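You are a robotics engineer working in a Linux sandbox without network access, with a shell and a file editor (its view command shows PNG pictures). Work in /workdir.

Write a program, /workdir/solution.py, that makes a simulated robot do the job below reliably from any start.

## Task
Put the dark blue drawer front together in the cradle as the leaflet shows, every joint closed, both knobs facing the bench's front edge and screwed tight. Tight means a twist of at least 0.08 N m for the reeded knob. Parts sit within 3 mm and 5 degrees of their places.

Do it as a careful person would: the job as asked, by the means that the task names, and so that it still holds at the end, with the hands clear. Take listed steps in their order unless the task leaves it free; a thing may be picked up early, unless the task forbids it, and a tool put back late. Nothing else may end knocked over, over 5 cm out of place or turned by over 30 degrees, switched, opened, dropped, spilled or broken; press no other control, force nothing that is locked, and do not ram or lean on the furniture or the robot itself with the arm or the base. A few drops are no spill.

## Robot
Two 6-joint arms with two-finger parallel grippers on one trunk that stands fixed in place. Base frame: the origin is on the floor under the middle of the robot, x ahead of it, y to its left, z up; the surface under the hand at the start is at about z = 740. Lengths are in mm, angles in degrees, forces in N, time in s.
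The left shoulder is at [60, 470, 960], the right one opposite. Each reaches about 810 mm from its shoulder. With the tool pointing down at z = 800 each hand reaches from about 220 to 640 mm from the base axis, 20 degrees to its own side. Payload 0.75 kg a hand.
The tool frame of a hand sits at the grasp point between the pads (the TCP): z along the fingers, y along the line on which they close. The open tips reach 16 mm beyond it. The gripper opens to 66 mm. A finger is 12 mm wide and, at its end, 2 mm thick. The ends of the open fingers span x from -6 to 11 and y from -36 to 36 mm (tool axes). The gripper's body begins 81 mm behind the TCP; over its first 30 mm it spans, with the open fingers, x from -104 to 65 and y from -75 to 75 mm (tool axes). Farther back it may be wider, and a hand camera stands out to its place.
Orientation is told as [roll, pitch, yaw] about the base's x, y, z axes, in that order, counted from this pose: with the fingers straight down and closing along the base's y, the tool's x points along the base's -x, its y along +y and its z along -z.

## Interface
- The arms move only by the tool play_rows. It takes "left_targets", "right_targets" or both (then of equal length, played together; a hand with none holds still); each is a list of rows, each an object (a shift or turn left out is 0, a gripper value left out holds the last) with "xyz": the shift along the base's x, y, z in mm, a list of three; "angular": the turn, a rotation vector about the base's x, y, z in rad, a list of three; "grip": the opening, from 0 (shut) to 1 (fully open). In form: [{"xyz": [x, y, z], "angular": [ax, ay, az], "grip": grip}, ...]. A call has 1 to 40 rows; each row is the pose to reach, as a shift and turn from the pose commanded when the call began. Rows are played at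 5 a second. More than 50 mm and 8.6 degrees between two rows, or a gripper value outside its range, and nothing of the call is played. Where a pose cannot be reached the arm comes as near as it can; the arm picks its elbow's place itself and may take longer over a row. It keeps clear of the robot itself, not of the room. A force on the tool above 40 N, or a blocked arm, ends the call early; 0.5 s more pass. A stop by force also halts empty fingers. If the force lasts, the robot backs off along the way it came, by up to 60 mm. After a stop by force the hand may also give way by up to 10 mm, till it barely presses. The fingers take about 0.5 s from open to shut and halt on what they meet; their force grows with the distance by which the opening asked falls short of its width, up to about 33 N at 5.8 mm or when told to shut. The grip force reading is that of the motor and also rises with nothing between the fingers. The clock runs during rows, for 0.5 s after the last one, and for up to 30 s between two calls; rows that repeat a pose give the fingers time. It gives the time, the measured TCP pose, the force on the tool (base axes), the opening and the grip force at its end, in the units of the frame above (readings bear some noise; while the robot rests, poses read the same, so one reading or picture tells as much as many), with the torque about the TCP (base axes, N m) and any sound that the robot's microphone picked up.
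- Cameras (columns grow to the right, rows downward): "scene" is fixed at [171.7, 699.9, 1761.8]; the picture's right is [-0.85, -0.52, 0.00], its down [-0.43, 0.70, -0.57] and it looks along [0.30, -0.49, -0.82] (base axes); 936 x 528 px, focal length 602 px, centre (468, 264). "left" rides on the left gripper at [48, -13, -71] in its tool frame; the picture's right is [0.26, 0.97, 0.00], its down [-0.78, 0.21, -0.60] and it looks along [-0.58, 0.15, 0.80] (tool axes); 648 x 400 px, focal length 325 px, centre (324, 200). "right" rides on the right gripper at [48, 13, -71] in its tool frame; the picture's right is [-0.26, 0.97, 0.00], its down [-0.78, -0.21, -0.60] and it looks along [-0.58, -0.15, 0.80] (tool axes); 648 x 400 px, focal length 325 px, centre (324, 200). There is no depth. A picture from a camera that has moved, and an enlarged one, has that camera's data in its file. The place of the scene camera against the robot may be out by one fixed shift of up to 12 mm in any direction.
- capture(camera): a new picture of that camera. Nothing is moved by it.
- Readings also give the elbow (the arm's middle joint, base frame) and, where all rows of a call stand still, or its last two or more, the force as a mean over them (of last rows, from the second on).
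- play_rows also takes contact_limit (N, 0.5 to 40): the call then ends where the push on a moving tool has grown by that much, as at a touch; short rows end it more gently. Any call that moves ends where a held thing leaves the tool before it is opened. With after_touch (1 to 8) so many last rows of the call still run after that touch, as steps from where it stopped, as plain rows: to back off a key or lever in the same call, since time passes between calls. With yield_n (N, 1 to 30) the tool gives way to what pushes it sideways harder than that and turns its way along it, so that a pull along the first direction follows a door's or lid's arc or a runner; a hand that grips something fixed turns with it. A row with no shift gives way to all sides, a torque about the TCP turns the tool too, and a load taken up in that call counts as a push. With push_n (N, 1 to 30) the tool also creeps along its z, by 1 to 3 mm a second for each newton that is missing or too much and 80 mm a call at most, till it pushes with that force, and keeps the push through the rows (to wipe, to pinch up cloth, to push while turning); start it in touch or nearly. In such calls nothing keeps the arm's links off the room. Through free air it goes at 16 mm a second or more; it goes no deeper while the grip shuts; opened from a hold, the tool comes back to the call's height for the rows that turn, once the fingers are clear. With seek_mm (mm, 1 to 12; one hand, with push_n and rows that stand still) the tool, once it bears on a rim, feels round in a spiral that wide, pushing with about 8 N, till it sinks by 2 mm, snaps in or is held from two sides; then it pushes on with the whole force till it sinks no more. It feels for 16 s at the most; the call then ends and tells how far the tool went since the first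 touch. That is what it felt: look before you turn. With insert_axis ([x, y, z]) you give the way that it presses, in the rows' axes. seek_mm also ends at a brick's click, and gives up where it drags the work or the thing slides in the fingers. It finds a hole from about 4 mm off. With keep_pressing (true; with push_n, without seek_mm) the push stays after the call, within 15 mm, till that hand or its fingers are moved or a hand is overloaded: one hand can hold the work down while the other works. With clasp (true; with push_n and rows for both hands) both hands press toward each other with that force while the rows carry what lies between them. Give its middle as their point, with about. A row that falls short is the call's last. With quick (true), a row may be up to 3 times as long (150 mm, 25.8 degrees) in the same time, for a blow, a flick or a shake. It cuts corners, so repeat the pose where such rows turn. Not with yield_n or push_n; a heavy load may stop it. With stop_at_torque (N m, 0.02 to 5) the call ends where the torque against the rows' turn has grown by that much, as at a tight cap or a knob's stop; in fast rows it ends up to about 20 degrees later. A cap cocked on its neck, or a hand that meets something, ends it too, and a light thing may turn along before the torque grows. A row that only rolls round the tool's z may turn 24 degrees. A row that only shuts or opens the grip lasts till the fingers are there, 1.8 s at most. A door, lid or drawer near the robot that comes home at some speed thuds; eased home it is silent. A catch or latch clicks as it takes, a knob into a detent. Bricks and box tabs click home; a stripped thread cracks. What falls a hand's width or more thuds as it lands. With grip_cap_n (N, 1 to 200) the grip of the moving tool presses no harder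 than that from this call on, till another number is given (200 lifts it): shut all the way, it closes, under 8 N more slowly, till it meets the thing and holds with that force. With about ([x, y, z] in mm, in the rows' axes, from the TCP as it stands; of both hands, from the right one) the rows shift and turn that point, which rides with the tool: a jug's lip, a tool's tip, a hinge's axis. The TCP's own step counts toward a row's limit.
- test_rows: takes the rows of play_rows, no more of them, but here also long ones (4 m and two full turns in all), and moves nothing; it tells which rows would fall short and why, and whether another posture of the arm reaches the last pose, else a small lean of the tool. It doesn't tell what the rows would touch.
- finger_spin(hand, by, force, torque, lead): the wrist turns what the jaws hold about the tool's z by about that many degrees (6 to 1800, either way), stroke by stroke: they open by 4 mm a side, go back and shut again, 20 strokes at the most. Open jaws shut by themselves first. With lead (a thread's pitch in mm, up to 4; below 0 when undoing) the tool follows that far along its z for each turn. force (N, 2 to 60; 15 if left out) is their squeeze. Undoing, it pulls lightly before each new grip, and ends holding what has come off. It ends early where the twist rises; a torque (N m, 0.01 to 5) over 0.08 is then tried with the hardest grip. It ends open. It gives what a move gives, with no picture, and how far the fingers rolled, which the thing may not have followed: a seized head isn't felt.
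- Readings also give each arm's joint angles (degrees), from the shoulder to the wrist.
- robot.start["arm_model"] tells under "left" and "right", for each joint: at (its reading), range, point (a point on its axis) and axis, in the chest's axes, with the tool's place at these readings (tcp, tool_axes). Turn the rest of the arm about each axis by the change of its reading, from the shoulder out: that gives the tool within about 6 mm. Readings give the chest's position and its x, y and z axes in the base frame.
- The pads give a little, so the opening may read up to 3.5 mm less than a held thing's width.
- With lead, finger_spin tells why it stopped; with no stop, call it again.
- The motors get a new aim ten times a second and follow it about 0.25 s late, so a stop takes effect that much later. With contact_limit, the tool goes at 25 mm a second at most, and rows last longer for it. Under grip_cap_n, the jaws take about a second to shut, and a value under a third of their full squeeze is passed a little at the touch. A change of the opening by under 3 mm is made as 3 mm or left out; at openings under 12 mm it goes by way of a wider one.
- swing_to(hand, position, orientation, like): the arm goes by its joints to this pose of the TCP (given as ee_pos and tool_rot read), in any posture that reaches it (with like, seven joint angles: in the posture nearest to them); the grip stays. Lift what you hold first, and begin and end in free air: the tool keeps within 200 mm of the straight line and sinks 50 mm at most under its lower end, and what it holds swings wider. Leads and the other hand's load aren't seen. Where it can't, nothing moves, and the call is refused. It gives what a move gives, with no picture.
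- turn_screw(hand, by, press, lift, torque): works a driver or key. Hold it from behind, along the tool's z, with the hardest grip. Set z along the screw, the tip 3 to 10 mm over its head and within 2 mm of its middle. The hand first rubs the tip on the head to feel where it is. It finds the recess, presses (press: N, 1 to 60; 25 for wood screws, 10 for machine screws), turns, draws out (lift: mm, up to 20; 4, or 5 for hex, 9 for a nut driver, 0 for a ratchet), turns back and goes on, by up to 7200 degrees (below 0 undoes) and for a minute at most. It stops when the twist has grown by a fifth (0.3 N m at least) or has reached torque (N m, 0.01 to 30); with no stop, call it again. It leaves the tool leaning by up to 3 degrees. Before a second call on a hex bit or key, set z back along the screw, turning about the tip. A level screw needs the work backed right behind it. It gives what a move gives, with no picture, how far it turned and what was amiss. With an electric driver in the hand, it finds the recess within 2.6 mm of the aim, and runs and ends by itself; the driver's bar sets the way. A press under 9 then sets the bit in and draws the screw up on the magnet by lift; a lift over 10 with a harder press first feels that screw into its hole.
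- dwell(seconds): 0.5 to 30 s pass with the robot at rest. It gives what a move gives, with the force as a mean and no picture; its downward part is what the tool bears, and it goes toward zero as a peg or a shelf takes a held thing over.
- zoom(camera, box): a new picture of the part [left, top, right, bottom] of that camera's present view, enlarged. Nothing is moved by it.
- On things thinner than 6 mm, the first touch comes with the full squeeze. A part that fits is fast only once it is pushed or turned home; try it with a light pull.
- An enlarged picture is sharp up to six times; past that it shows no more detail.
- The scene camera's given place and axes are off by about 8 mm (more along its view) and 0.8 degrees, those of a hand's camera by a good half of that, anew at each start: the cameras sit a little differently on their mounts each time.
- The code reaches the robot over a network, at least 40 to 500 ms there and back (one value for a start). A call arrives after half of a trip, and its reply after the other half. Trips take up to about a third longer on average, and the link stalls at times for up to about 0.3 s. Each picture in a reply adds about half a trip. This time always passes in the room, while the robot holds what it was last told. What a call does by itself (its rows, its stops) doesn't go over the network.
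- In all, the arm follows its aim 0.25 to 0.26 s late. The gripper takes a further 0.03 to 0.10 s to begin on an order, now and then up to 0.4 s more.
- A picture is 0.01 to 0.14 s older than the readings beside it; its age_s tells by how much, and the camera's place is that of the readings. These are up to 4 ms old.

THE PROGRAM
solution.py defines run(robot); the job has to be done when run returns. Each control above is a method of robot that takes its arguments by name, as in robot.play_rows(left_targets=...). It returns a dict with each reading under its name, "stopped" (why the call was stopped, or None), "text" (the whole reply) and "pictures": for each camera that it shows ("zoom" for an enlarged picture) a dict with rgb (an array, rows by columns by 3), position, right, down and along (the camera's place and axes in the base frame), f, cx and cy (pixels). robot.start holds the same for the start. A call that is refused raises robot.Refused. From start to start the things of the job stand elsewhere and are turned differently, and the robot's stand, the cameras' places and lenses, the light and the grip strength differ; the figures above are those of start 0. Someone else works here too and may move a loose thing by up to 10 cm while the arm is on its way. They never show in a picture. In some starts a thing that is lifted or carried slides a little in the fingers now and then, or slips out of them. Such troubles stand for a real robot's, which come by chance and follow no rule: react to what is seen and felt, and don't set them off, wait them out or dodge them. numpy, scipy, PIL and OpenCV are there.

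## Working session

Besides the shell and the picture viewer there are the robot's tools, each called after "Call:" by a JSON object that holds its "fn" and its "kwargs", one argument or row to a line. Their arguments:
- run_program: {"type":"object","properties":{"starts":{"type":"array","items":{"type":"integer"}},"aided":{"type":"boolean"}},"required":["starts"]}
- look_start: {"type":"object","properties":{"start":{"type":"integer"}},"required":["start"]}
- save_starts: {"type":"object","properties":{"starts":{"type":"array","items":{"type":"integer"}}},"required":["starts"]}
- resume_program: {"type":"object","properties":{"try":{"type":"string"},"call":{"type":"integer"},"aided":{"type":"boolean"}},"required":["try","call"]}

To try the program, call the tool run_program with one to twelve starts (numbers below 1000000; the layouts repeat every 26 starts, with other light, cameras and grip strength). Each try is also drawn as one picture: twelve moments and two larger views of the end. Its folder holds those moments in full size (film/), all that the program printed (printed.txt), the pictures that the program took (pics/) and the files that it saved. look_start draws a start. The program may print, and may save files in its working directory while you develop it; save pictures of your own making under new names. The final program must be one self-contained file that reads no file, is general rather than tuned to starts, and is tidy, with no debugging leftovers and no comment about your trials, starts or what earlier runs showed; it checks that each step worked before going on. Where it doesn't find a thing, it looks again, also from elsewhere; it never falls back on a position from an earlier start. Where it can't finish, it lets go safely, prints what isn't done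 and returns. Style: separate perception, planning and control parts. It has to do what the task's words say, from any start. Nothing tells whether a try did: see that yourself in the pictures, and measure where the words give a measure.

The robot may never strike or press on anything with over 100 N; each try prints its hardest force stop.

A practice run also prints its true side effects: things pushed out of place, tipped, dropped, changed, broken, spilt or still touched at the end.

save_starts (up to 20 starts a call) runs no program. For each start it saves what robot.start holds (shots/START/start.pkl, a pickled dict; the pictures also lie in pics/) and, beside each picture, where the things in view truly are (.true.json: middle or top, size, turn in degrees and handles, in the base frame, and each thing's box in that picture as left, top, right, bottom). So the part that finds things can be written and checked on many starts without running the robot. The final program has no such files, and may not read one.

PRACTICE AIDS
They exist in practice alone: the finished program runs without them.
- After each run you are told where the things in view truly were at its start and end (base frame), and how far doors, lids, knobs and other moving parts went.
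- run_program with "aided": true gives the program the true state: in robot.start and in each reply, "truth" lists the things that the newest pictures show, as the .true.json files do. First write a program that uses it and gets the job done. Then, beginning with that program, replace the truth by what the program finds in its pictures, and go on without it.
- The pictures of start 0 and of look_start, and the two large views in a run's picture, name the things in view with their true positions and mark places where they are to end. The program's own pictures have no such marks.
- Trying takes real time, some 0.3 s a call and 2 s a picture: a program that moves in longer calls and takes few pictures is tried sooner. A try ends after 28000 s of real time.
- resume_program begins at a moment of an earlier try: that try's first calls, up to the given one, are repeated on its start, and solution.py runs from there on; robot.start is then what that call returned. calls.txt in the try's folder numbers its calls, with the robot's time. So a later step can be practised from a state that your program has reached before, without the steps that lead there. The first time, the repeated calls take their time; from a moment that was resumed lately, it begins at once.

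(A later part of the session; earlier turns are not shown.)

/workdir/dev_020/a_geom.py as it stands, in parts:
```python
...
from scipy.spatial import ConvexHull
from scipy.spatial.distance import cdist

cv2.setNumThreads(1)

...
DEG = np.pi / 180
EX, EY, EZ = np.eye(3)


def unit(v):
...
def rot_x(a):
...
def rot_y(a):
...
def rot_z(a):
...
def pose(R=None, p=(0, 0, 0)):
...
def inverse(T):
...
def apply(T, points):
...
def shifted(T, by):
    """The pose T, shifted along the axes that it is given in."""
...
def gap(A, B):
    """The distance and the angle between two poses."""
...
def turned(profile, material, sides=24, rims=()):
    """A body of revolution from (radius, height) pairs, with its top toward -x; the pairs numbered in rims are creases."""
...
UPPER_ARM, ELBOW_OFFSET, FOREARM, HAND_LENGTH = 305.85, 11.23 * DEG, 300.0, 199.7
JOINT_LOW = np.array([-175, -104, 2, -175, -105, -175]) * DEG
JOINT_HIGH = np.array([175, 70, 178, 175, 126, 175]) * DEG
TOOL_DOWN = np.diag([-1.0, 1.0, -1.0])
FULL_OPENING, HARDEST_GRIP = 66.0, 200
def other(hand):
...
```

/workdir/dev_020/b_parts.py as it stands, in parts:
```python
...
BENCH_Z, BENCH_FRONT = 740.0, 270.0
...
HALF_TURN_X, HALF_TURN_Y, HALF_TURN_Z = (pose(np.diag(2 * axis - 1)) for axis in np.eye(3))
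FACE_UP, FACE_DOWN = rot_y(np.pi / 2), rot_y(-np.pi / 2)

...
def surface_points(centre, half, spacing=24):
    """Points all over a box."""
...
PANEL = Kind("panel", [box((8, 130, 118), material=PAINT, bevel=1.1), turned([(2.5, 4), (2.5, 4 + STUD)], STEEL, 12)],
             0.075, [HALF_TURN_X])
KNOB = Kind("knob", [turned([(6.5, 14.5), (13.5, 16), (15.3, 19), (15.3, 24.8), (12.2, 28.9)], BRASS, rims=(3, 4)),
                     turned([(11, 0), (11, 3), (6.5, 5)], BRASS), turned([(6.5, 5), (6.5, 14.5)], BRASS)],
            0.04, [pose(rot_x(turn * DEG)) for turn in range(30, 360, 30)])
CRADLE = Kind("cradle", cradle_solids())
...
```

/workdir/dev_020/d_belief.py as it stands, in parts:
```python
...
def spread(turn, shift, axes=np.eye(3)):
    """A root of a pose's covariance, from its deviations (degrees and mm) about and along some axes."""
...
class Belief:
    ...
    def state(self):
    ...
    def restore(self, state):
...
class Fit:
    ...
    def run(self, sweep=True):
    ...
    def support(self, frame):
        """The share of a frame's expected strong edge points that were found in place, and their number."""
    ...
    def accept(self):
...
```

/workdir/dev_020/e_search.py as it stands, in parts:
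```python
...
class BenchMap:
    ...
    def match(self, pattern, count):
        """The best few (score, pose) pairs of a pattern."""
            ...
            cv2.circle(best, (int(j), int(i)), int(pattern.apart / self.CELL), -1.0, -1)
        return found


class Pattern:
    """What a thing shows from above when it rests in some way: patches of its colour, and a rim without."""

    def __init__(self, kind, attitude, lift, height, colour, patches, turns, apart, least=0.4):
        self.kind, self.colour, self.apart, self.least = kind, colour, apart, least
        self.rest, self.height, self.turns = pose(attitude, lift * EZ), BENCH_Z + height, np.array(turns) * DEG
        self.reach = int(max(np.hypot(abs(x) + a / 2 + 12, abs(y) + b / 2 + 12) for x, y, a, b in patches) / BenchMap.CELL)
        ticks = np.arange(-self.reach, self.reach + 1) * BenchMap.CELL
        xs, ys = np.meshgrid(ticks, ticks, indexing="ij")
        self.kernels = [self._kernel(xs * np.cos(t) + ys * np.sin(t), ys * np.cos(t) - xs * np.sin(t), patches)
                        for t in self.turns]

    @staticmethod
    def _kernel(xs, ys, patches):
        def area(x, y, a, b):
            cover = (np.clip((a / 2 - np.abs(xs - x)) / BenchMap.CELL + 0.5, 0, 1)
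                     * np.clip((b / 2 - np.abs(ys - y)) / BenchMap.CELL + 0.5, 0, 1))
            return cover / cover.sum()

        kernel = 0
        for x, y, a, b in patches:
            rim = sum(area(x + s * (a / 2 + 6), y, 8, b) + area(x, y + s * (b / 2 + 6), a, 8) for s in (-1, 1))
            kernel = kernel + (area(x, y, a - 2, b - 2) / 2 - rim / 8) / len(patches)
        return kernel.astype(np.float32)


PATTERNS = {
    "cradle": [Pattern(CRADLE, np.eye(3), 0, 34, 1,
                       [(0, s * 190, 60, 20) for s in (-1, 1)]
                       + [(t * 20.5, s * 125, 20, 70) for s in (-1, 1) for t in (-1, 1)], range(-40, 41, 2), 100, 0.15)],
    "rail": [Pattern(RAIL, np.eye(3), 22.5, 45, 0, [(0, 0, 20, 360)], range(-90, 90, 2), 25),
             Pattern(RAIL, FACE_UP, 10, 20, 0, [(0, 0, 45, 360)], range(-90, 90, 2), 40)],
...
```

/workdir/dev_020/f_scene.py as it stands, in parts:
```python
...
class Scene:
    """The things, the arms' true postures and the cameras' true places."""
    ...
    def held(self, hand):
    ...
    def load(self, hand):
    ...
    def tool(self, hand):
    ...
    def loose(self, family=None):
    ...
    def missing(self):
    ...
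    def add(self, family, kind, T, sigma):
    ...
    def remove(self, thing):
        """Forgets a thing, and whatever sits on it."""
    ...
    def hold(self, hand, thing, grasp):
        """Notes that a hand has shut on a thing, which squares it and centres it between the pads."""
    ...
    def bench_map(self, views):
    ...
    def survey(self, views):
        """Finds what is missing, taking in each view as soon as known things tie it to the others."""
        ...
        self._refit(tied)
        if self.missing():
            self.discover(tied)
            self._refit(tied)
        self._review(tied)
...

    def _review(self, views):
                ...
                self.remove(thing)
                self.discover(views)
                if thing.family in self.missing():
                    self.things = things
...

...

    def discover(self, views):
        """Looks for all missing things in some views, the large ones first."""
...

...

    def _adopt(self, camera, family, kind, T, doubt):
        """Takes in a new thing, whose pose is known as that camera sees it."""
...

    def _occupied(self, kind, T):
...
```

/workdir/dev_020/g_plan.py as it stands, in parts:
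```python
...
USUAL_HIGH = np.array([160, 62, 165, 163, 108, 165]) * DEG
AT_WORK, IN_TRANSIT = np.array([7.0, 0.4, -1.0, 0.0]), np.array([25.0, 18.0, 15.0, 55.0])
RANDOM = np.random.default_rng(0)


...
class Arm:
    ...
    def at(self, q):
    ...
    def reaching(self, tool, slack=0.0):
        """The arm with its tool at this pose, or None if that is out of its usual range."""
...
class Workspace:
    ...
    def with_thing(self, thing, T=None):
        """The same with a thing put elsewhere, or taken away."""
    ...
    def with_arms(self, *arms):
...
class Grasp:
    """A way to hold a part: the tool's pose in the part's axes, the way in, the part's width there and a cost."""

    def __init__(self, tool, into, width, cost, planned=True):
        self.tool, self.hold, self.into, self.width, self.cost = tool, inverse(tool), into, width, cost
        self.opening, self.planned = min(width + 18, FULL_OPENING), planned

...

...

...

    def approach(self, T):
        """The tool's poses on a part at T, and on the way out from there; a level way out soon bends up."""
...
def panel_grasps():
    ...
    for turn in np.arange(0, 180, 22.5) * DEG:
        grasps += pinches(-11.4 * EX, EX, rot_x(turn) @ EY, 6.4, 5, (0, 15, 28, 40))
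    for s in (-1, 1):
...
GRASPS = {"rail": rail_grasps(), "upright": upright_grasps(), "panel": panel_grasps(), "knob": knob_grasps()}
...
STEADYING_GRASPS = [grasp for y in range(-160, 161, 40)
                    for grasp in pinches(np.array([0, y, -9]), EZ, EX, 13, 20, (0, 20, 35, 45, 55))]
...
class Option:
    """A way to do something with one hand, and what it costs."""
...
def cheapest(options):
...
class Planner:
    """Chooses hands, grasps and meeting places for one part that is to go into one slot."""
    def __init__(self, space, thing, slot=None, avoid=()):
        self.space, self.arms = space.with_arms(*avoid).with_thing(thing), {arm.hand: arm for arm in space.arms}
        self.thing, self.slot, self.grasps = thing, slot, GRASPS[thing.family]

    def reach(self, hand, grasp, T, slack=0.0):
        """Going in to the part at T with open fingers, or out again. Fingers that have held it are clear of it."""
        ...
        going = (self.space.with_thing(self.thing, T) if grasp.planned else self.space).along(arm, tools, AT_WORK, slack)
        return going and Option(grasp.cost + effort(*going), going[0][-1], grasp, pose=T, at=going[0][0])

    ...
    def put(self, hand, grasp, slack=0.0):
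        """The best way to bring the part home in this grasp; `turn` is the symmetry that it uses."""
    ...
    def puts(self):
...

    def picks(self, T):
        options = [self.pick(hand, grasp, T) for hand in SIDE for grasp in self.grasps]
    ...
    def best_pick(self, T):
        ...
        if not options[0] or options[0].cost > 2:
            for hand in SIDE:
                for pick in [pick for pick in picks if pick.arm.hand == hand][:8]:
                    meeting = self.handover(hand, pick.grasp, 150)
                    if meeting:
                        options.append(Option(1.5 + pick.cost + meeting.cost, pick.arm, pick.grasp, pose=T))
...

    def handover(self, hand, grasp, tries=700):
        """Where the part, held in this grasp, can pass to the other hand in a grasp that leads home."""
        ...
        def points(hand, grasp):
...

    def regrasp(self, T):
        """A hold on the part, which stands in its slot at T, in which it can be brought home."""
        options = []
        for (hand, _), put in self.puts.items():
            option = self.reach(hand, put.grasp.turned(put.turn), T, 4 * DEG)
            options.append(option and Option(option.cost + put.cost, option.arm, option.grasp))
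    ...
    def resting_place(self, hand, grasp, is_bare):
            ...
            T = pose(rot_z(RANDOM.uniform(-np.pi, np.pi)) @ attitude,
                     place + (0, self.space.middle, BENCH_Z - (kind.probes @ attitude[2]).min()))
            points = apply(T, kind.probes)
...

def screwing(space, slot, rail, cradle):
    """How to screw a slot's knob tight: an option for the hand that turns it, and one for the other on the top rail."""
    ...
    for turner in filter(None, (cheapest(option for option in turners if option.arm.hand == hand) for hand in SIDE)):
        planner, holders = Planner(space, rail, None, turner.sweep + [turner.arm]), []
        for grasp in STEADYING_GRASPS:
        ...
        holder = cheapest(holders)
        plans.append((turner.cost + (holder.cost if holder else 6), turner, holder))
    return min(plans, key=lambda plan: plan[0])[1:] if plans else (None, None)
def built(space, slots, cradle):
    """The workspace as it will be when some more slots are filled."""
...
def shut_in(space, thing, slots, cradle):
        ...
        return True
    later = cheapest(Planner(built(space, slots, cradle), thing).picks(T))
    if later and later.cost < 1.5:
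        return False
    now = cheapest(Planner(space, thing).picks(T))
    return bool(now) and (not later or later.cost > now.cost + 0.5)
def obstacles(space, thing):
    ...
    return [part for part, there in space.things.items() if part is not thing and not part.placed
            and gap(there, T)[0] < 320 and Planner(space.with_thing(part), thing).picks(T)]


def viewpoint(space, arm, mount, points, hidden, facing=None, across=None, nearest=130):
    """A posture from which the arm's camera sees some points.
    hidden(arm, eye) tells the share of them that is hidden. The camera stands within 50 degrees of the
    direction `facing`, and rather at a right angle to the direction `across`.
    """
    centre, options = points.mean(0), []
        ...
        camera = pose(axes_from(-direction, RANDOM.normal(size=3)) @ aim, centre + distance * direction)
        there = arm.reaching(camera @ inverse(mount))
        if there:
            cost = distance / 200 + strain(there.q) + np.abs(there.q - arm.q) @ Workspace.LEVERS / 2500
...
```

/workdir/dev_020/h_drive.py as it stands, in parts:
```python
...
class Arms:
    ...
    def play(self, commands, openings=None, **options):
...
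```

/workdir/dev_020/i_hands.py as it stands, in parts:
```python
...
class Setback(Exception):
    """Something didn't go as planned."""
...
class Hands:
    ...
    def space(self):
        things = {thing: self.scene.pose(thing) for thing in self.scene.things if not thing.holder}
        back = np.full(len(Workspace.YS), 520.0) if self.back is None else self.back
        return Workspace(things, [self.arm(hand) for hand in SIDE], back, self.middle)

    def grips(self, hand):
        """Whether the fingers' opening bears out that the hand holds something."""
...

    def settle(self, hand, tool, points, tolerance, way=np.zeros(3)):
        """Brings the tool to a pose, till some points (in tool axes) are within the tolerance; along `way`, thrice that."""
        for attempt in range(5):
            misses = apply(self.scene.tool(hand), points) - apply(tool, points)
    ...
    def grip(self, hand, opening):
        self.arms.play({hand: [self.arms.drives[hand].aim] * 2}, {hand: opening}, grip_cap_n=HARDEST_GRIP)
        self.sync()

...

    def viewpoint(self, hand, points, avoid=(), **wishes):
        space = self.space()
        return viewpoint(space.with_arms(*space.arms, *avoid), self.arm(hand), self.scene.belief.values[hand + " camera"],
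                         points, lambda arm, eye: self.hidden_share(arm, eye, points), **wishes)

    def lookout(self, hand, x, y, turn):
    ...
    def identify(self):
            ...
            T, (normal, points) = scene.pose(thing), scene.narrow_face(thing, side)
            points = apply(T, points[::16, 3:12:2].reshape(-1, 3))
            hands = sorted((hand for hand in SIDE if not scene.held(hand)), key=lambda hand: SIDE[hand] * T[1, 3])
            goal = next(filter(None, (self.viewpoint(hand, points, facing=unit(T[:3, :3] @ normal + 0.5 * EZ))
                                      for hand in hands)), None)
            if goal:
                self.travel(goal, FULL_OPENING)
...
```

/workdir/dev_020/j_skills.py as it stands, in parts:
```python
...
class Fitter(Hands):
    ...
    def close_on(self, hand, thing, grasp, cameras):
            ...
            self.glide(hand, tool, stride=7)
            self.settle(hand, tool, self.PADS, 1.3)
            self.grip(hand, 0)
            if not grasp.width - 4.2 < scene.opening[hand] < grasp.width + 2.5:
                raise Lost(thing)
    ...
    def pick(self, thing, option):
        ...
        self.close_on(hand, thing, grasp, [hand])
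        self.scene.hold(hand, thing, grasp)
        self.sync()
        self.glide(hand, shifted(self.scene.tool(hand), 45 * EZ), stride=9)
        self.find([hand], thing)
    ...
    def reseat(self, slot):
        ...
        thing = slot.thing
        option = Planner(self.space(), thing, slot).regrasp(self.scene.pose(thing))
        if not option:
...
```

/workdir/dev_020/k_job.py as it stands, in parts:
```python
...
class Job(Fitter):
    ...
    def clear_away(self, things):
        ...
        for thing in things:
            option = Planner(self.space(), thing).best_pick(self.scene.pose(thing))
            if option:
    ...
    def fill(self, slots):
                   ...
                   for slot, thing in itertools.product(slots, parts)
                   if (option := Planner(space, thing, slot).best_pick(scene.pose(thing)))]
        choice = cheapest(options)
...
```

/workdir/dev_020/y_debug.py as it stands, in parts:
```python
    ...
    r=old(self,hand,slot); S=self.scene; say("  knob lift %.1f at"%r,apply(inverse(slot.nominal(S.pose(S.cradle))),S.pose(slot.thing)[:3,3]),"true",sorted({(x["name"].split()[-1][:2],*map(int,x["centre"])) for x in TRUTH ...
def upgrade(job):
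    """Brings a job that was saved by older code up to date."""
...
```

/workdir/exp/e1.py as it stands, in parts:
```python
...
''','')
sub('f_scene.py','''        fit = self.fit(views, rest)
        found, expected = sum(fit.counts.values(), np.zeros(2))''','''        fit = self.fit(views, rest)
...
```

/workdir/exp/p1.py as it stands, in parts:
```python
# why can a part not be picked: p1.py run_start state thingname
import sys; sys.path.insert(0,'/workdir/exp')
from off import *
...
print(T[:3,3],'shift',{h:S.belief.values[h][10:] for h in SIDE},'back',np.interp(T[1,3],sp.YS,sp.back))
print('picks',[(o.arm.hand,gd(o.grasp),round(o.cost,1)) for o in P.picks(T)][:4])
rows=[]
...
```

```bash
cd /workdir; cat > /tmp/e.py <<'EOF'
import sys; sys.path.insert(0,'/workdir/exp')
from ed import *
# tidy
sub('a_geom.py','''JOINT_LOW = np.array([-175, -104, 2, -175, -105, -175]) * DEG
JOINT_HIGH = np.array([175, 70, 178, 175, 126, 175]) * DEG
''','')
# A: stretched and askew picks
sub('g_plan.py','''AT_WORK, IN_TRANSIT''','''STRETCH = np.array([6, 6, 3, 6, 6, 6]) * DEG
AT_WORK, IN_TRANSIT''')
sub('g_plan.py','''    """A way to hold a part: the tool's pose in the part's axes, the way in, the part's width there and a cost."""

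    def __init__''','''    """A way to hold a part: the tool's pose in the part's axes, the way in, the part's width there and a cost."""

    squared = None

    def __init__''')
sub('g_plan.py','''    def approach(self, T):''','''    def askew(self, angle):
        """This grasp with the pads at an angle to the part; as they shut, it becomes the grasp `squared`."""
        spot = self.tool @ pose(None, (3.5, 0, 8))
        grasp = self.turned(spot @ pose(rot_x(angle)) @ inverse(spot))
        grasp.squared, grasp.cost = self, self.cost + 1 + 4 * abs(angle)
        return grasp

    def approach(self, T):''')
sub('g_plan.py','6.4, 5, (0, 15, 28, 40))','6.4, 5, (0, 15, 28, 40, 47))')
sub('g_plan.py','''        self.thing, self.slot, self.grasps = thing, slot, GRASPS[thing.family]
''','''        self.thing, self.slot, self.grasps, self.start = thing, slot, GRASPS[thing.family], space.things.get(thing)
''')
between('g_plan.py','    def picks(self, T):','    def handover(','''    def picks(self, stretching=True):
        """The ways to take the part from where it is, cheapest first; stretched or askew if there are no others."""
        options = [self.pick(hand, grasp, self.start) for hand in SIDE for grasp in self.grasps]
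        if stretching and not any(options):
            options = [self.pick(hand, grasp.askew(angle * DEG), self.start, STRETCH)
                       for hand in SIDE for grasp in self.grasps for angle in (0, -7, 7, -14, 14)]
        return sorted(filter(None, options), key=lambda option: option.cost)

    def direct(self, picks):
        """The best of some picks after which the same hand can put the part home."""
        return cheapest(Option(pick.cost + self.puts[key].cost, pick.arm, pick.grasp) for pick in picks
                        if (key := (pick.arm.hand, pick.grasp.squared or pick.grasp)) in self.puts)

    def best_pick(self):
        """The pick that leads home best: directly, through the other hand, or else by way of the bench."""
        picks = self.picks()
        options = [self.direct(picks)]
        if not options[0] or options[0].cost > 2:
            for hand in SIDE:
                for pick in [pick for pick in picks if pick.arm.hand == hand][:8]:
                    meeting = self.handover(hand, pick.grasp.squared or pick.grasp, 150)
                    if meeting:
                        options.append(Option(1.5 + pick.cost + meeting.cost, pick.arm, pick.grasp))
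        return cheapest(options) or cheapest(Option(pick.cost + 6, pick.arm, pick.grasp) for pick in picks)

''')
sub('g_plan.py','''    def regrasp(self, T):
        """A hold on the part, which stands in its slot at T, in which it can be brought home."""''','''    def regrasp(self):
        """A hold on the part, which stands in its slot, in which it can be brought home."""''')
sub('g_plan.py','put.grasp.turned(put.turn), T, 4 * DEG)','put.grasp.turned(put.turn), self.start, 4 * DEG)')
sub('g_plan.py','going[0][-1], grasp, pose=T, at=going[0][0])','going[0][-1], grasp, at=going[0][0])')
sub('g_plan.py','BENCH_Z - (kind.probes @ attitude[2]).min()))','BENCH_Z - (kind.shape.points @ attitude[2]).min()))')
sub('g_plan.py','''Planner(built(space, slots, cradle), thing).picks(T))''','''Planner(built(space, slots, cradle), thing).picks(stretching=False))''')
sub('g_plan.py','''Planner(space, thing).picks(T))''','''Planner(space, thing).picks())''')
sub('g_plan.py','''Planner(space.with_thing(part), thing).picks(T)]''','''Planner(space.with_thing(part), thing).picks()]''')
sub('k_job.py','Planner(self.space(), thing).best_pick(self.scene.pose(thing))','Planner(self.space(), thing).best_pick()')
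sub('k_job.py','Planner(space, thing, slot).best_pick(scene.pose(thing))','Planner(space, thing, slot).best_pick()')
sub('j_skills.py','Planner(self.space(), thing, slot).regrasp(self.scene.pose(thing))','Planner(self.space(), thing, slot).regrasp()')
sub('j_skills.py','''        self.scene.hold(hand, thing, grasp)
        self.sync()
        self.glide(hand, shifted''','''        self.scene.hold(hand, thing, grasp.squared or grasp)
        self.sync()
        self.glide(hand, shifted''')
# B
sub('i_hands.py','''        things = {thing: self.scene.pose(thing) for thing in self.scene.things if not thing.holder}
''','''        things = {thing: self.scene.pose(thing) for thing in self.scene.things if not thing.holder}
        for thing in self.scene.loose():
            sunk = BENCH_Z - apply(things[thing], thing.kind.shape.points)[:, 2].min()
            things[thing] = shifted(things[thing], max(sunk, 0) * EZ)
''')
# D
sub('i_hands.py','''        self.arms.play({hand: [self.arms.drives[hand].aim] * 2}, {hand: opening}, grip_cap_n=HARDEST_GRIP)
        self.sync()''','''        """Opens or shuts the fingers. A stop by force halts them, so they are then told once more."""
        for _ in range(2):
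            if not self.arms.play({hand: [self.arms.drives[hand].aim] * 2}, {hand: opening}, grip_cap_n=HARDEST_GRIP):
                break
        self.sync()''')
sub('i_hands.py','''way=np.zeros(3)):
        """Brings the tool to a pose, till some points (in tool axes) are within the tolerance; along `way`, thrice that."""
        for attempt in range(5):''','''way=np.zeros(3), tries=5):
        """Brings the tool to a pose, till some points (in tool axes) are within the tolerance; along `way`, thrice that."""
        for attempt in range(tries):''')
sub('j_skills.py','''            self.settle(hand, tool, self.PADS, 1.3)
            self.grip(hand, 0)
''','''            self.settle(hand, tool, self.PADS, 1.3, tries=3)
            self.grip(hand, 0)
            if gap(scene.tool(hand), tool)[0] > 7:
                raise Setback(f"the hand doesn't get to the {thing.family}")
''')
sub('k_job.py','''        for hand in SIDE:
            if self.scene.held(hand) and not self.grips(hand):
                self.scene.remove(self.scene.held(hand))
''','''        for hand in filter(self.scene.held, SIDE):
            self.grip(hand, 0)
            if not self.grips(hand):
                self.scene.remove(self.scene.held(hand))
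''')
# E
sub('i_hands.py','''    def viewpoint(self, hand, points, avoid=(), **wishes):
        space = self.space()
        return viewpoint(space.with_arms(*space.arms, *avoid), self.arm(hand), self.scene.belief.values[hand + " camera"],
                         points, lambda arm, eye: self.hidden_share(arm, eye, points), **wishes)
''','''    def viewpoint(self, hand, points, avoid=(), **wishes):
        space = self.space()
        return viewpoint(space.with_arms(*space.arms, *avoid), self.arm(hand), self.scene.belief.values[hand + " camera"],
                         points, lambda arm, eye: self.hidden_share(arm, eye, points), **wishes)
''')
sub('g_plan.py','''def viewpoint(space, arm, mount, points, hidden, facing=None, across=None, nearest=130):''','''def viewpoint(space, arm, mount, points, hidden, facing=None, across=None, nearest=130, suits=None):''')
sub('g_plan.py','''    direction `facing`, and rather at a right angle to the direction `across`.
''','''    direction `facing`, and rather at a right angle to the direction `across`; `suits` can rule directions out.
''')
sub('g_plan.py','''        there = arm.reaching(camera @ inverse(mount))
''','''        there = (not suits or suits(direction)) and arm.reaching(camera @ inverse(mount))
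''')
sub('i_hands.py','''            points = apply(T, points[::16, 3:12:2].reshape(-1, 3))
            hands = sorted((hand for hand in SIDE if not scene.held(hand)), key=lambda hand: SIDE[hand] * T[1, 3])
            goal = next(filter(None, (self.viewpoint(hand, points, facing=unit(T[:3, :3] @ normal + 0.5 * EZ))
                                      for hand in hands)), None)
''','''            normal, points = T[:3, :3] @ normal, apply(T, points[::16, 3:12:2].reshape(-1, 3))
            hands = sorted((hand for hand in SIDE if not scene.held(hand)), key=lambda hand: SIDE[hand] * T[1, 3])
            goals = (self.viewpoint(hand, points, facing=unit(normal + 0.5 * EZ),
                                    suits=lambda way: abs(way @ T[:3, 0]) < 1.45 * way @ normal) for hand in hands)
            goal = next(filter(None, goals), None)
''')
# F
between('g_plan.py','''        planner, holders = Planner(space, rail, None, turner.sweep''','''        plans.append((turner.cost''','''        holder = rail_hold(space, rail, other(turner.arm.hand), turner.at.tool[1, 3] + 30, turner.sweep + [turner.arm])
''')
sub('g_plan.py','''def screwing(space, slot, rail, cradle):''','''def rail_hold(space, rail, hand, y, avoid=()):
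    """How a hand can take hold of the top rail of the front, near a given y."""
    planner = Planner(space, rail, None, avoid)
    options = [option for grasp in STEADYING_GRASPS if (option := planner.reach(hand, grasp, planner.start))]
    for option in options:
        option.cost += abs(option.at.tool[1, 3] - y) / 150
    return cheapest(options)


def screwing(space, slot, rail, cradle):''')
sub('y_debug.py','''def upgrade(job):''','''@wrap(Hands,"settle")
def _(old,self,hand,tool,points,tol,*a,**k):
    ms=[]; g=self.glide
    def gl(h,t): ms.append((self.scene.tool(hand)-tool)[:3,3]); g(h,t)
    self.glide=gl
    try: old(self,hand,tool,points,tol,*a,**k)
    finally: del self.glide
    if len(ms)>2: say("    settle",*ms,(self.scene.tool(hand)-tool)[:3,3],"F",np.array(self.arms.reply[hand+"_ft_force"]).round())
def upgrade(job):''')
EOF
python3 /tmp/e.py; sed -i 's/P.picks(T)/P.picks()/' exp/p1.py
python3 exp/p1.py 020_start6 0074 "panel 12" | head -2; python3 exp/p1.py 020_start17 0035 "rail 52" | head -2;  python3 exp/p1.py 020_start11 0072 "panel 63" | head -2;  python3 exp/p1.py 020_start3 0326 "rail 37" | head -2
```

```text
[595.69  26.3  743.05] shift {'left': array([-0.83, -0.16, -0.19]), 'right': array([-0.07, -3.73,  5.2 ])} back 800.0
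picks [('left', 'w5 at[-22.   6.  -2.] z[ 0.7 -0.7  0.3] x[ 0.7  0.6 -0.3]', np.float64(2.9))]
[601.24 165.03 761.99] shift {'left': array([-1.69,  0.04,  2.16]), 'right': array([-1.45, -0.27,  7.25])} back 743.2459295170675
picks [('left', 'w20 at[-2.  4. 12.] z[ 0.2 -0.3 -0.9] x[ 0.  -1.   0.3]', np.float64(2.6)), ('left', 'w20 at[-2.  4. 12.] z[ 0.2  0.  -1. ] x[ 0. -1.  0.]', np.float64(2.7)), ('left', 'w20 at[-2. -2. 13.] z[ 0.2 -0.3 -0.9] x[-0.   1.  -0.3]', np.float64(2.7)), ('left', 'w20 at[-2. -4. 12.] z[ 0.2  0.  -1. ] x[0. 1. 0.]', np.float64(2.7))]
[648.09  39.25 749.07] shift {'left': array([ 3.37, -0.5 ,  2.77]), 'right': array([-2.06, -1.37,  1.61])} back 794.8028851029085
picks [('left', 'w5 at[-22.  -5.  -5.] z[0.7 0.5 0.5] x[ 0.7 -0.5 -0.5]', np.float64(3.8))]
[342.89  69.79 748.66] shift {'left': array([-2.53,  7.55, -3.24]), 'right': array([3.74, 8.67, 0.38])} back 678.2660597324493
picks [('left', 'w45 at[-8. -4.  0.] z[1. 0. 0.] x[0. 1. 0.]', np.float64(0.1)), ('left', 'w45 at[-8.  4.  0.] z[1. 0. 0.] x[ 0. -1.  0.]', np.float64(0.1)), ('left', 'w45 at[-10.  -0.   0.] z[0.9 0.3 0. ] x[ 0.3 -0.9  0. ]', np.float64(0.3)), ('left', 'w45 at[-8. -7.  0.] z[0.9 0.3 0. ] x[-0.3  0.9  0. ]', np.float64(0.3))]
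```

```bash
cd /workdir; for f in exp/*.py; do echo "$f $(wc -l < $f) $(head -1 $f | cut -c1-110)"; done; python3 - <<'EOF'
import sys; sys.path.insert(0,'/workdir/exp')
from off import *
for s in range(26):
    tr=truth(s); print(s,' '.join('%s(%d,%d,%d;%d/%d)'%(t['name'].split()[-1][:2],*t['centre'],t['yaw'],t['tilt']) for t in tr if np.hypot(t['centre'][0]-60,470-abs(t['centre'][1]))>590 and 'crad' not in t['name']), len(tr))
EOF
```

```text
exp/an1.py 29 import sys; sys.path.insert(0,'dev')
exp/common.py 20 import os
exp/d1.py 33 # gather edge profiles by material pair
exp/d2.py 16 import pickle,numpy as np
exp/d3.py 28 from d2 import *
exp/e1.py 39 import sys; sys.path.insert(0,'/workdir/exp')
exp/e2.py 48 import os
exp/e3.py 21 def run(robot):
exp/ed.py 5 def sub(f,a,b,n=1):
exp/fitfinger.py 67 exec(open('/workdir/exp/off.py').read())
exp/fitshape.py 50 exec(open('/workdir/exp/off.py').read()); exec(open('/workdir/exp/shapes0.py').read())
exp/hid.py 67 exec(open('/workdir/exp/off.py').read()); exec(open('/workdir/exp/shapes0.py').read())
exp/hid2.py 39 exec(open('/workdir/exp/off.py').read())
exp/hull.py 20 exec(open('/workdir/exp/off.py').read())
exp/k1.py 17 import sys; sys.path.insert(0,'/workdir/exp')
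exp/k2.py 18 import sys; sys.path.insert(0,'/workdir/exp')
exp/kp.py 16 exec(open('/workdir/exp/off.py').read())
exp/kp2.py 9 exec(open('/workdir/exp/off.py').read())
exp/kp3.py 15 exec(open('/workdir/exp/off.py').read())
exp/l1.py 14 import sys; sys.path.insert(0,'/workdir/exp')
exp/l2.py 14 import sys; sys.path.insert(0,'/workdir/exp')
exp/l3.py 16 # crops round the watched thing: before tracking | after, for several looks
exp/names.py 14 # undefined globals and unused definitions in a built file
exp/off.py 42 import os,sys,pickle,json,time,glob
exp/p1.py 17 # why can a part not be picked: p1.py run_start state thingname
exp/p2.py 35 __name__='x'
exp/p3.py 18 sys_argv=[]
exp/p4.py 23 __name__='x'
exp/p5.py 19 __name__='x'
exp/q1.py 29 # what would the job do next from a checkpoint (no motion; picks are taken as done)
exp/r1.py 11 import sys; sys.path.insert(0,'/workdir/exp')
exp/s1.py 10 import sys; sys.path.insert(0,'/workdir/exp')
exp/s2.py 11 import sys; sys.path.insert(0,'/workdir/exp')
exp/shapefit.py 28 def point_rates(p,kind,local,names):
exp/shapes0.py 27 P0=dict(rl=360,rt=20,rh=45,bev=1.2, ul=100,uw=45,ut=20, tl=20,tt=8,tbev=1.3, s_in=12.5,s_out=-15.5, m_w=25,
exp/t1.py 10 import sys; sys.path.insert(0,'/workdir/exp')
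exp/t2.py 12 import sys; sys.path.insert(0,'/workdir/exp')
exp/t3.py 14 import sys; sys.path.insert(0,'/workdir/exp')
exp/t4.py 21 exec(open('/workdir/exp/off.py').read())
exp/t5.py 7 exec(open('/workdir/exp/off.py').read())
exp/t6.py 11 def run(robot):
exp/u1.py 16 from off import *
exp/x1.py 33 import pickle,time
exp/x2.py 8 def run(robot):
0 pa(569,-10,756;87/6) 9
1 pa(588,-144,758;125/8) 9
2 pa(525,-5,760;149/7) 9
3 pa(581,-137,758;-123/7) 9
4 ra(557,-73,762;87/0) 9
5 pa(565,64,757;128/5) 9
6 pa(586,33,750;100/0) kn(602,-216,754;-175/0) 9
7 ra(435,2,762;-91/0) 9
8 pa(570,-53,757;-121/5) 9
9 pa(580,-102,759;8/8) 9
10 pa(565,-81,757;-49/5) 9
11 pa(604,65,750;12/0) 9
12 pa(522,-20,760;-79/9) 9
13  9
14 pa(603,-169,757;-60/8) 9
15 pa(612,-183,757;12/7) pa(599,39,750;-83/0) 9
16  9
17 ra(600,159,762;74/0) pa(592,-159,758;104/8) 9
18 pa(615,53,750;130/0) 9
19 pa(613,-118,750;97/0) 9
20 kn(587,-122,754;123/0) 9
21 pa(600,-136,750;83/0) 9
22 pa(603,58,750;-171/0) 9
23 pa(533,-38,759;-96/8) 9
24 pa(606,-174,758;-35/6) 9
25 st(641,321,750;21/90) pa(664,-210,757;48/6) 9
```

```bash
cd /workdir; cat > /tmp/e.py <<'EOF'
import sys; sys.path.insert(0,'/workdir/exp')
from ed import *
sub('a_geom.py','from scipy.spatial.distance import cdist\n','from scipy.spatial.distance import cdist\nfrom scipy.spatial.transform import Rotation\n')
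sub('a_geom.py','EX, EY, EZ = np.eye(3)\n','EX, EY, EZ = np.eye(3)\nRANDOM = np.random.default_rng(0)\n')
sub('g_plan.py','RANDOM = np.random.default_rng(0)\n','')
sub('b_parts.py','FACE_UP, FACE_DOWN = rot_y(np.pi / 2), rot_y(-np.pi / 2)','FACE_UP, FACE_DOWN, TOPPLED = rot_y(np.pi / 2), rot_y(-np.pi / 2), rot_y(13 * DEG)')
sub('b_parts.py','for turn in range(30, 360, 30)])','for turn in range(30, 360, 30)], (FACE_UP, FACE_UP, TOPPLED))')
sub('e_search.py','''        return found


class Pattern:''','''        return found

    def match_slanted(self, kind, count):
        """The few poses at which a painted part best fills what looks like paint, at any slant and height."""
        heights = BENCH_Z + np.arange(2, 150, 6.0)
        paint = np.array([self.at(height)[..., 0] for height in heights]).transpose(1, 2, 0)
        origin, step = np.array([self.XS[0], self.YS[0], heights[0]]), np.array([self.CELL, self.CELL, 6.0])
        points, found = surface_points(np.zeros(3), kind.blocks[0][1] - 2, 16), []
        for _ in range(count):
            spots = np.argwhere(paint > 0.5)
            if len(spots) < 50:
                break
            places = origin + step * spots[RANDOM.integers(len(spots), size=3000)]
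            turns = Rotation.from_euler("xyz", RANDOM.normal(size=(3000, 3)) * (2, 2, 9))
            for width in np.geomspace(1, 0.04, 16):
                offsets = points @ turns.as_matrix().transpose(0, 2, 1)
                places[:, 2] = np.maximum(places[:, 2], BENCH_Z + 2 - offsets[..., 2].min(1))
                cells = np.clip(np.round((places[:, None] + offsets - origin) / step).astype(int), 0, np.array(paint.shape) - 1)
                scores = paint[tuple(cells.T)].mean(0) - (places[:, 2] + offsets[..., 2].min(1) - BENCH_Z) / 1000
                best = np.argsort(-scores)[:max(int(300 * width), 30)]
                T, score = pose(turns[best[0]].as_matrix(), places[best[0]]), scores[best[0]]
                parents = best[RANDOM.integers(len(best), size=1500)]
                places = places[parents] + RANDOM.normal(size=(1500, 3)) * 20 * width
                turns = turns[parents] * Rotation.from_rotvec(RANDOM.normal(size=(1500, 3)) * width * 25 / kind.reaches)
            if score > 0.3:
                found.append(T @ HALF_TURN_Z if T[2, 0] > 0 else T)
            middle = np.round((T[:3, 3] - origin) / step).astype(int)
            paint[max(middle[0] - 8, 0):middle[0] + 9, max(middle[1] - 8, 0):middle[1] + 9] = 0
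        return found


class Pattern:''')
sub('e_search.py',' * width * 25 / kind.reaches)',' * width * 25 / levers)')
sub('e_search.py','''kind.blocks[0][1] - 2, 16), []
''','''kind.blocks[0][1] - 2, 16), []
        levers = np.linalg.norm(kind.blocks[0][1] * (1 - np.eye(3)), axis=1)
''')
between('f_scene.py','    def discover(self, views):','    def _adopt(','''    def discover(self, views, thorough=False):
        """Looks for all missing things in some views, the large ones first; if thorough, also for tumbled ones."""
        for family in self.missing():
            while family in self.missing():
                best = (0.65, None)
                for kind, T, slant in self._candidates(self.bench_map(views), family, thorough):
                    for turn in (0, np.pi / 2) if kind is PANEL else (0,):
                        best = max(best, self._try(views, family, kind, T @ pose(rot_x(turn)), slant), key=lambda b: b[0])
                    if best[0] > 0.9:
                        break
                if best[1] is None:
                    break
                self._adopt(views[0].camera, family, *best[1:])

    @staticmethod
    def _candidates(bench, family, thorough):
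        """Kinds and poses that a missing thing may have, the likeliest first, each with the doubt of its slant."""
        matches = sorted(((score, pattern.kind, T) for pattern in PATTERNS[family]
                          for score, T in bench.match(pattern, 3) if score > pattern.least), key=lambda match: -match[0])
        for _, kind, T in matches:
            yield kind, T, 0
            if kind is KNOB:
                middle = apply(T, -16 * EX)
                for R in [FACE_DOWN] + [rot_z(turn * DEG) @ TOPPLED for turn in range(0, 360, 30)]:
                    yield kind, pose(R, middle + R @ (16 * EX)), 5
        if thorough and family not in ("cradle", "knob"):
            kind = PATTERNS[family][0].kind
            yield from ((kind, T, 6) for T in bench.match_slanted(kind, 3))

    @staticmethod
    def _rest_doubt(family, T, turn, shift, slant=0):
        tilt, up = np.maximum({"panel": (5, 6), "cradle": (0.02, 0.05)}.get(family, (0.5, 0.5)), slant)
        return spread((tilt, tilt, turn), (shift, shift, up), T[:3, :3].T)

    def _try(self, views, family, kind, T, slant):
        """How well a thing fits the views when it lies about like this: a score, its kind, pose and doubt."""
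        before = self.belief.state()
        self.belief.cov *= 0.02
        thing = self.add(family, kind, T, self._rest_doubt(family, T, 2.5 + slant, 3.5, slant))
        fit = self.fit(views, [thing]).run(False)
        fit.accept()
        share, count = fit.support(thing.frame)
        T, doubt = self.pose(thing), np.linalg.cholesky(self.belief.doubt(thing.frame))
        self.things.remove(thing)
        self.belief.restore(before)
        return (kind is CRADLE or not self._occupied(kind, T)) * share * count / (count + 2), kind, T, doubt

''')
sub('f_scene.py','''        if self.missing():
            self.discover(tied)
''','''        if self.missing():
            self.discover(tied, thorough=True)
''')
sub('f_scene.py','''                self.discover(views)
                if thing.family''','''                self.discover(views, thorough=True)
                if thing.family''')
EOF
python3 /tmp/e.py; cat > exp/s1.py <<'EOF'
import sys; sys.path.insert(0,'/workdir/exp')
from off import *
S,V,_=load(sys.argv[1]); s=int(sys.argv[1].split('start')[1].split('/')[0])
old=Scene._try
def tr(self,views,family,kind,T,sl):
    t0=time.time(); r=old(self,views,family,kind,T,sl)
    if sys.argv[2] in ('v',family): print('  try',len(views),family,sl,T[:3,3].round(),T[:3,0].round(1),'->',r[2][:3,3].round(),r[2][:3,0].round(2),r[2][2,:3].round(2),'%.2f'%r[0],'%.1fs'%(time.time()-t0))
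    return r
if len(sys.argv)>2: Scene._try=tr
t0=time.time(); tied=S.survey(V); print(len(tied),len(V),'%.1fs'%(time.time()-t0),compare(S,s),S.missing())
f=S.fit(tied,S.things,False); print([(t.name,'%.2f/%d'%f.support(t.frame)) for t in S.things])
sheet([draw(S,[v]) for v in V],3)
EOF
python3 exp/s1.py runs/020_start7/survey0412.pkl knob;  python3 exp/s1.py runs/018_start6/survey0110.pkl upright
```

```text
  try 3 knob 0 [324. 528. 740.] [ 0.  0. -1.] -> [325. 529. 741.] [ 0. -0. -1.] [-1. -0. -0.] 0.45 0.0s
  try 3 knob 5 [324. 528. 772.] [0. 0. 1.] -> [328. 527. 768.] [ 0.04 -0.05  1.  ] [1.   0.05 0.04] 0.89 0.1s
  try 3 knob 5 [340. 528. 752.] [ 1.   0.  -0.2] -> [342. 524. 751.] [ 0.98 -0.17 -0.09] [-0.09  0.02  1.  ] 0.56 0.1s
  try 3 knob 5 [338. 536. 752.] [ 0.8  0.5 -0.2] -> [346. 535. 744.] [ 0.94  0.34 -0.08] [-0.08 -0.02  1.  ] 0.43 0.1s
  try 3 knob 5 [332. 542. 752.] [ 0.5  0.8 -0.2] -> [329. 544. 751.] [ 0.06  1.   -0.02] [-0.02 -0.05  1.  ] 0.50 0.1s
  try 3 knob 5 [324. 544. 752.] [ 0.   1.  -0.2] -> [328. 544. 751.] [ 0.01  1.   -0.05] [-0.05 -0.02  1.  ] 0.55 0.1s
  try 3 knob 5 [316. 542. 752.] [-0.5  0.8 -0.2] -> [325. 544. 750.] [-0.39  0.92 -0.01] [-0.01  0.01  1.  ] 0.47 0.1s
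  try 3 knob 5 [310. 536. 752.] [-0.8  0.5 -0.2] -> [319. 538. 749.] [-0.9   0.42 -0.14] [-0.14 -0.01  0.99] 0.33 0.0s
  try 3 knob 5 [308. 528. 752.] [-1.   0.  -0.2] -> [312. 525. 750.] [-0.94 -0.24 -0.23] [-0.23  0.02  0.97] 0.43 0.1s
  try 3 knob 5 [310. 520. 752.] [-0.8 -0.5 -0.2] -> [313. 516. 756.] [-0.78 -0.62 -0.06] [-0.06  0.03  1.  ] 0.47 0.1s
  try 3 knob 5 [316. 514. 752.] [-0.5 -0.8 -0.2] -> [314. 514. 755.] [-0.73 -0.68 -0.08] [-0.08 -0.01  1.  ] 0.47 0.1s
  try 3 knob 5 [324. 512. 752.] [-0.  -1.  -0.2] -> [325. 513. 739.] [-0.15 -0.99  0.03] [0.03 0.04 1.  ] 0.43 0.1s
  try 3 knob 5 [332. 514. 752.] [ 0.5 -0.8 -0.2] -> [333. 514. 750.] [ 0.41 -0.91 -0.12] [-0.12 -0.    0.99] 0.43 0.1s
  try 3 knob 5 [338. 520. 752.] [ 0.8 -0.5 -0.2] -> [340. 519. 751.] [ 0.86 -0.46 -0.23] [-0.23  0.02  0.97] 0.45 0.1s
  try 3 knob 0 [ 285. -330.  740.] [ 0.  0. -1.] -> [ 290. -324.  740.] [-0. -0. -1.] [-1.  0. -0.] 0.40 0.1s
  try 3 knob 5 [ 285. -330.  772.] [0. 0. 1.] -> [ 288. -336.  779.] [-0.04  0.02  1.  ] [ 1.   -0.02 -0.04] 0.33 0.1s
  try 3 knob 5 [ 301. -330.  752.] [ 1.   0.  -0.2] -> [ 300. -337.  748.] [ 0.93 -0.19 -0.31] [-0.31 -0.02  0.95] 0.50 0.1s
  try 3 knob 5 [ 299. -322.  752.] [ 0.8  0.5 -0.2] -> [ 297. -327.  765.] [ 0.9   0.4  -0.17] [-0.17 -0.01  0.98] 0.41 0.1s
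  try 3 knob 5 [ 293. -316.  752.] [ 0.5  0.8 -0.2] -> [ 295. -319.  756.] [ 0.5   0.83 -0.24] [-0.24 -0.    0.97] 0.18 0.1s
  try 3 knob 5 [ 285. -314.  752.] [ 0.   1.  -0.2] -> [ 277. -318.  749.] [ 0.13  0.97 -0.21] [-0.21 -0.02  0.98] 0.33 0.1s
  try 3 knob 5 [ 277. -316.  752.] [-0.5  0.8 -0.2] -> [ 280. -314.  747.] [-0.46  0.88 -0.14] [-0.14  0.03  0.99] 0.31 0.1s
  try 3 knob 5 [ 271. -322.  752.] [-0.8  0.5 -0.2] -> [ 275. -320.  750.] [-0.74  0.6  -0.3 ] [-0.3   0.02  0.95] 0.43 0.1s
  try 3 knob 5 [ 269. -330.  752.] [-1.   0.  -0.2] -> [ 274. -330.  749.] [-0.99  0.03 -0.13] [-0.13  0.02  0.99] 0.29 0.1s
  try 3 knob 5 [ 271. -338.  752.] [-0.8 -0.5 -0.2] -> [ 275. -336.  749.] [-0.74 -0.52 -0.43] [-0.43  0.04  0.9 ] 0.41 0.1s
  try 3 knob 5 [ 277. -344.  752.] [-0.5 -0.8 -0.2] -> [ 280. -342.  750.] [-0.43 -0.78 -0.46] [-0.46 -0.01  0.89] 0.44 0.1s
  try 3 knob 5 [ 285. -346.  752.] [-0.  -1.  -0.2] -> [ 287. -347.  755.] [-0.13 -0.93 -0.34] [-0.34 -0.01  0.94] 0.33 0.1s
  try 3 knob 5 [ 293. -344.  752.] [ 0.5 -0.8 -0.2] -> [ 297. -341.  749.] [ 0.26 -0.94 -0.22] [-0.22 -0.01  0.98] 0.32 0.1s
  try 3 knob 5 [ 299. -338.  752.] [ 0.8 -0.5 -0.2] -> [ 301. -338.  745.] [ 0.94 -0.21 -0.28] [-0.28  0.03  0.96] 0.48 0.1s
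  try 3 knob 0 [ 261. -333.  740.] [ 0.  0. -1.] -> [ 263. -325.  740.] [-0. -0. -1.] [-1. -0. -0.] 0.20 0.1s
  try 3 knob 5 [ 261. -333.  772.] [0. 0. 1.] -> [ 260. -336.  772.] [0.01 0.04 1.  ] [ 1.   -0.04  0.01] 0.33 0.0s
  try 3 knob 5 [ 277. -333.  752.] [ 1.   0.  -0.2] -> [ 272. -341.  760.] [ 0.94  0.24 -0.26] [-0.26  0.03  0.97] 0.10 0.1s
  try 3 knob 5 [ 275. -325.  752.] [ 0.8  0.5 -0.2] -> [ 278. -326.  759.] [ 0.78  0.58 -0.23] [-0.23  0.01  0.97] 0.30 0.1s
  try 3 knob 5 [ 269. -319.  752.] [ 0.5  0.8 -0.2] -> [ 268. -317.  753.] [ 0.37  0.87 -0.33] [-0.33  0.01  0.94] 0.50 0.1s
  try 3 knob 5 [ 261. -317.  752.] [ 0.   1.  -0.2] -> [ 261. -318.  755.] [ 0.02  0.97 -0.23] [-0.23 -0.    0.97] 0.25 0.0s
  try 3 knob 5 [ 253. -319.  752.] [-0.5  0.8 -0.2] -> [ 256. -325.  751.] [-0.3   0.93 -0.21] [-0.21 -0.02  0.98] 0.50 0.0s
  try 3 knob 5 [ 247. -325.  752.] [-0.8  0.5 -0.2] -> [ 248. -325.  750.] [-0.91  0.4  -0.09] [-0.09  0.03  1.  ] 0.38 0.1s
  try 3 knob 5 [ 245. -333.  752.] [-1.   0.  -0.2] -> [ 248. -332.  748.] [-0.99  0.13 -0.08] [-0.08 -0.01  1.  ] 0.50 0.1s
  try 3 knob 5 [ 247. -341.  752.] [-0.8 -0.5 -0.2] -> [ 250. -342.  746.] [-0.87 -0.43 -0.23] [-0.23 -0.01  0.97] 0.50 0.1s
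  try 3 knob 5 [ 253. -347.  752.] [-0.5 -0.8 -0.2] -> [ 253. -349.  748.] [-0.55 -0.8  -0.24] [-0.24 -0.01  0.97] 0.45 0.1s
  try 3 knob 5 [ 261. -349.  752.] [-0.  -1.  -0.2] -> [ 262. -348.  758.] [ 0.03 -0.96 -0.28] [-0.28  0.01  0.96] 0.62 0.1s
  try 3 knob 5 [ 269. -347.  752.] [ 0.5 -0.8 -0.2] -> [ 271. -349.  756.] [ 0.55 -0.79 -0.28] [-0.28  0.01  0.96] 0.33 0.1s
  try 3 knob 5 [ 275. -341.  752.] [ 0.8 -0.5 -0.2] -> [ 275. -343.  749.] [ 0.87 -0.47 -0.16] [-0.16 -0.01  0.99] 0.50 0.0s
4 8 3.8s pa/ra[ 73 -46  84] up/ra[  79 -126   85] ra/ra[ 79  32 158] ra/ra[78 32 12] pa/ra[ 71 111  85] up/ra[77 31 85] up/st[ -41 -142   98] cradle [514.   34.2] 0.4 kn/kn[-5 -7  0] kn/kn[-66  -9  -1] []
[('panel 8', '0.43/7'), ('upright 12', '1.00/11'), ('rail 17', '0.97/60'), ('rail 19', '1.00/12'), ('panel 22', '1.00/6'), ('upright 25', '0.00/0'), ('upright 31', '1.00/6'), ('cradle 35', '0.98/133'), ('knob 39', '0.90/29'), ('knob 95', '1.00/16')]
  try 8 upright 0 [360. 531. 750.] [ 0.  0. -1.] -> [359. 528. 753.] [-0.01 -0.02 -1.  ] [-1.   -0.   -0.03] 0.55 0.1s
  try 8 upright 0 [360. 519. 762.] [ 0.8 -0.6  0. ] -> [361. 521. 761.] [ 0.82 -0.57 -0.02] [-0.02  1.   -0.  ] 0.29 0.2s
  try 8 upright 0 [399. 543. 750.] [ 0. -0. -1.] -> [399. 538. 750.] [-0.  0. -1.] [-1.  0. -0.] 0.00 0.1s
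  try 8 upright 0 [732. 507. 762.] [ 1.  -0.2  0. ] -> [734. 506. 762.] [ 0.97 -0.24 -0.01] [-0.01  1.   -0.  ] 0.24 0.1s
  try 8 upright 0 [360. 531. 750.] [ 0.  0. -1.] -> [359. 529. 753.] [-0.02 -0.02 -1.  ] [-1.    0.   -0.03] 0.62 0.1s
  try 8 upright 0 [360. 519. 762.] [ 0.8 -0.6  0. ] -> [362. 521. 761.] [ 0.82 -0.57 -0.02] [-0.02  1.   -0.  ] 0.29 0.1s
  try 8 upright 0 [399. 543. 750.] [ 0. -0. -1.] -> [398. 537. 750.] [-0. -0. -1.] [-1. -0. -0.] 0.00 0.2s
  try 8 upright 0 [732. 507. 762.] [ 1.  -0.2  0. ] -> [735. 505. 762.] [ 0.97 -0.26 -0.01] [-0.01  1.   -0.  ] 0.27 0.1s
  try 8 upright 6 [359. 529. 770.] [ 0.7 -0.7 -0.1] -> [361. 526. 755.] [ 0.75 -0.52 -0.42] [-0.42 -0.91  0.01] 0.38 0.1s
  try 8 upright 6 [720. 502. 794.] [-0.7  0.1 -0.7] -> [716. 501. 790.] [-0.63  0.22 -0.75] [-0.75  0.46 -0.48] 0.30 0.1s
  try 8 upright 6 [359. 528. 761.] [ 0.  -0.2 -1. ] -> [359. 528. 758.] [ 0.37 -0.26 -0.89] [-0.89  0.46 -0.  ] 0.81 0.1s
8 8 7.1s ra/ra[ 4 -5  0] ra/ra[60 44 12] up/st[ 6 -6 -1] cradle [477.  134.2] -0.2 pa/pa[ 4 -6 -1] up/mu[ 6 -5  0] kn/kn[ 5 -8 -1] kn/kn[ 6 -4 -1] pa/kn[127 -79  -6] up/st[27 51  9] []
[('rail 7', '1.00/177'), ('rail 9', '1.00/43'), ('upright 17', '0.97/93'), ('cradle 27', '0.93/255'), ('panel 33', '0.99/129'), ('upright 37', '0.99/83'), ('knob 39', '0.86/36'), ('knob 46', '0.74/27'), ('panel 55', '1.00/128'), ('upright 73', '0.84/121')]
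```

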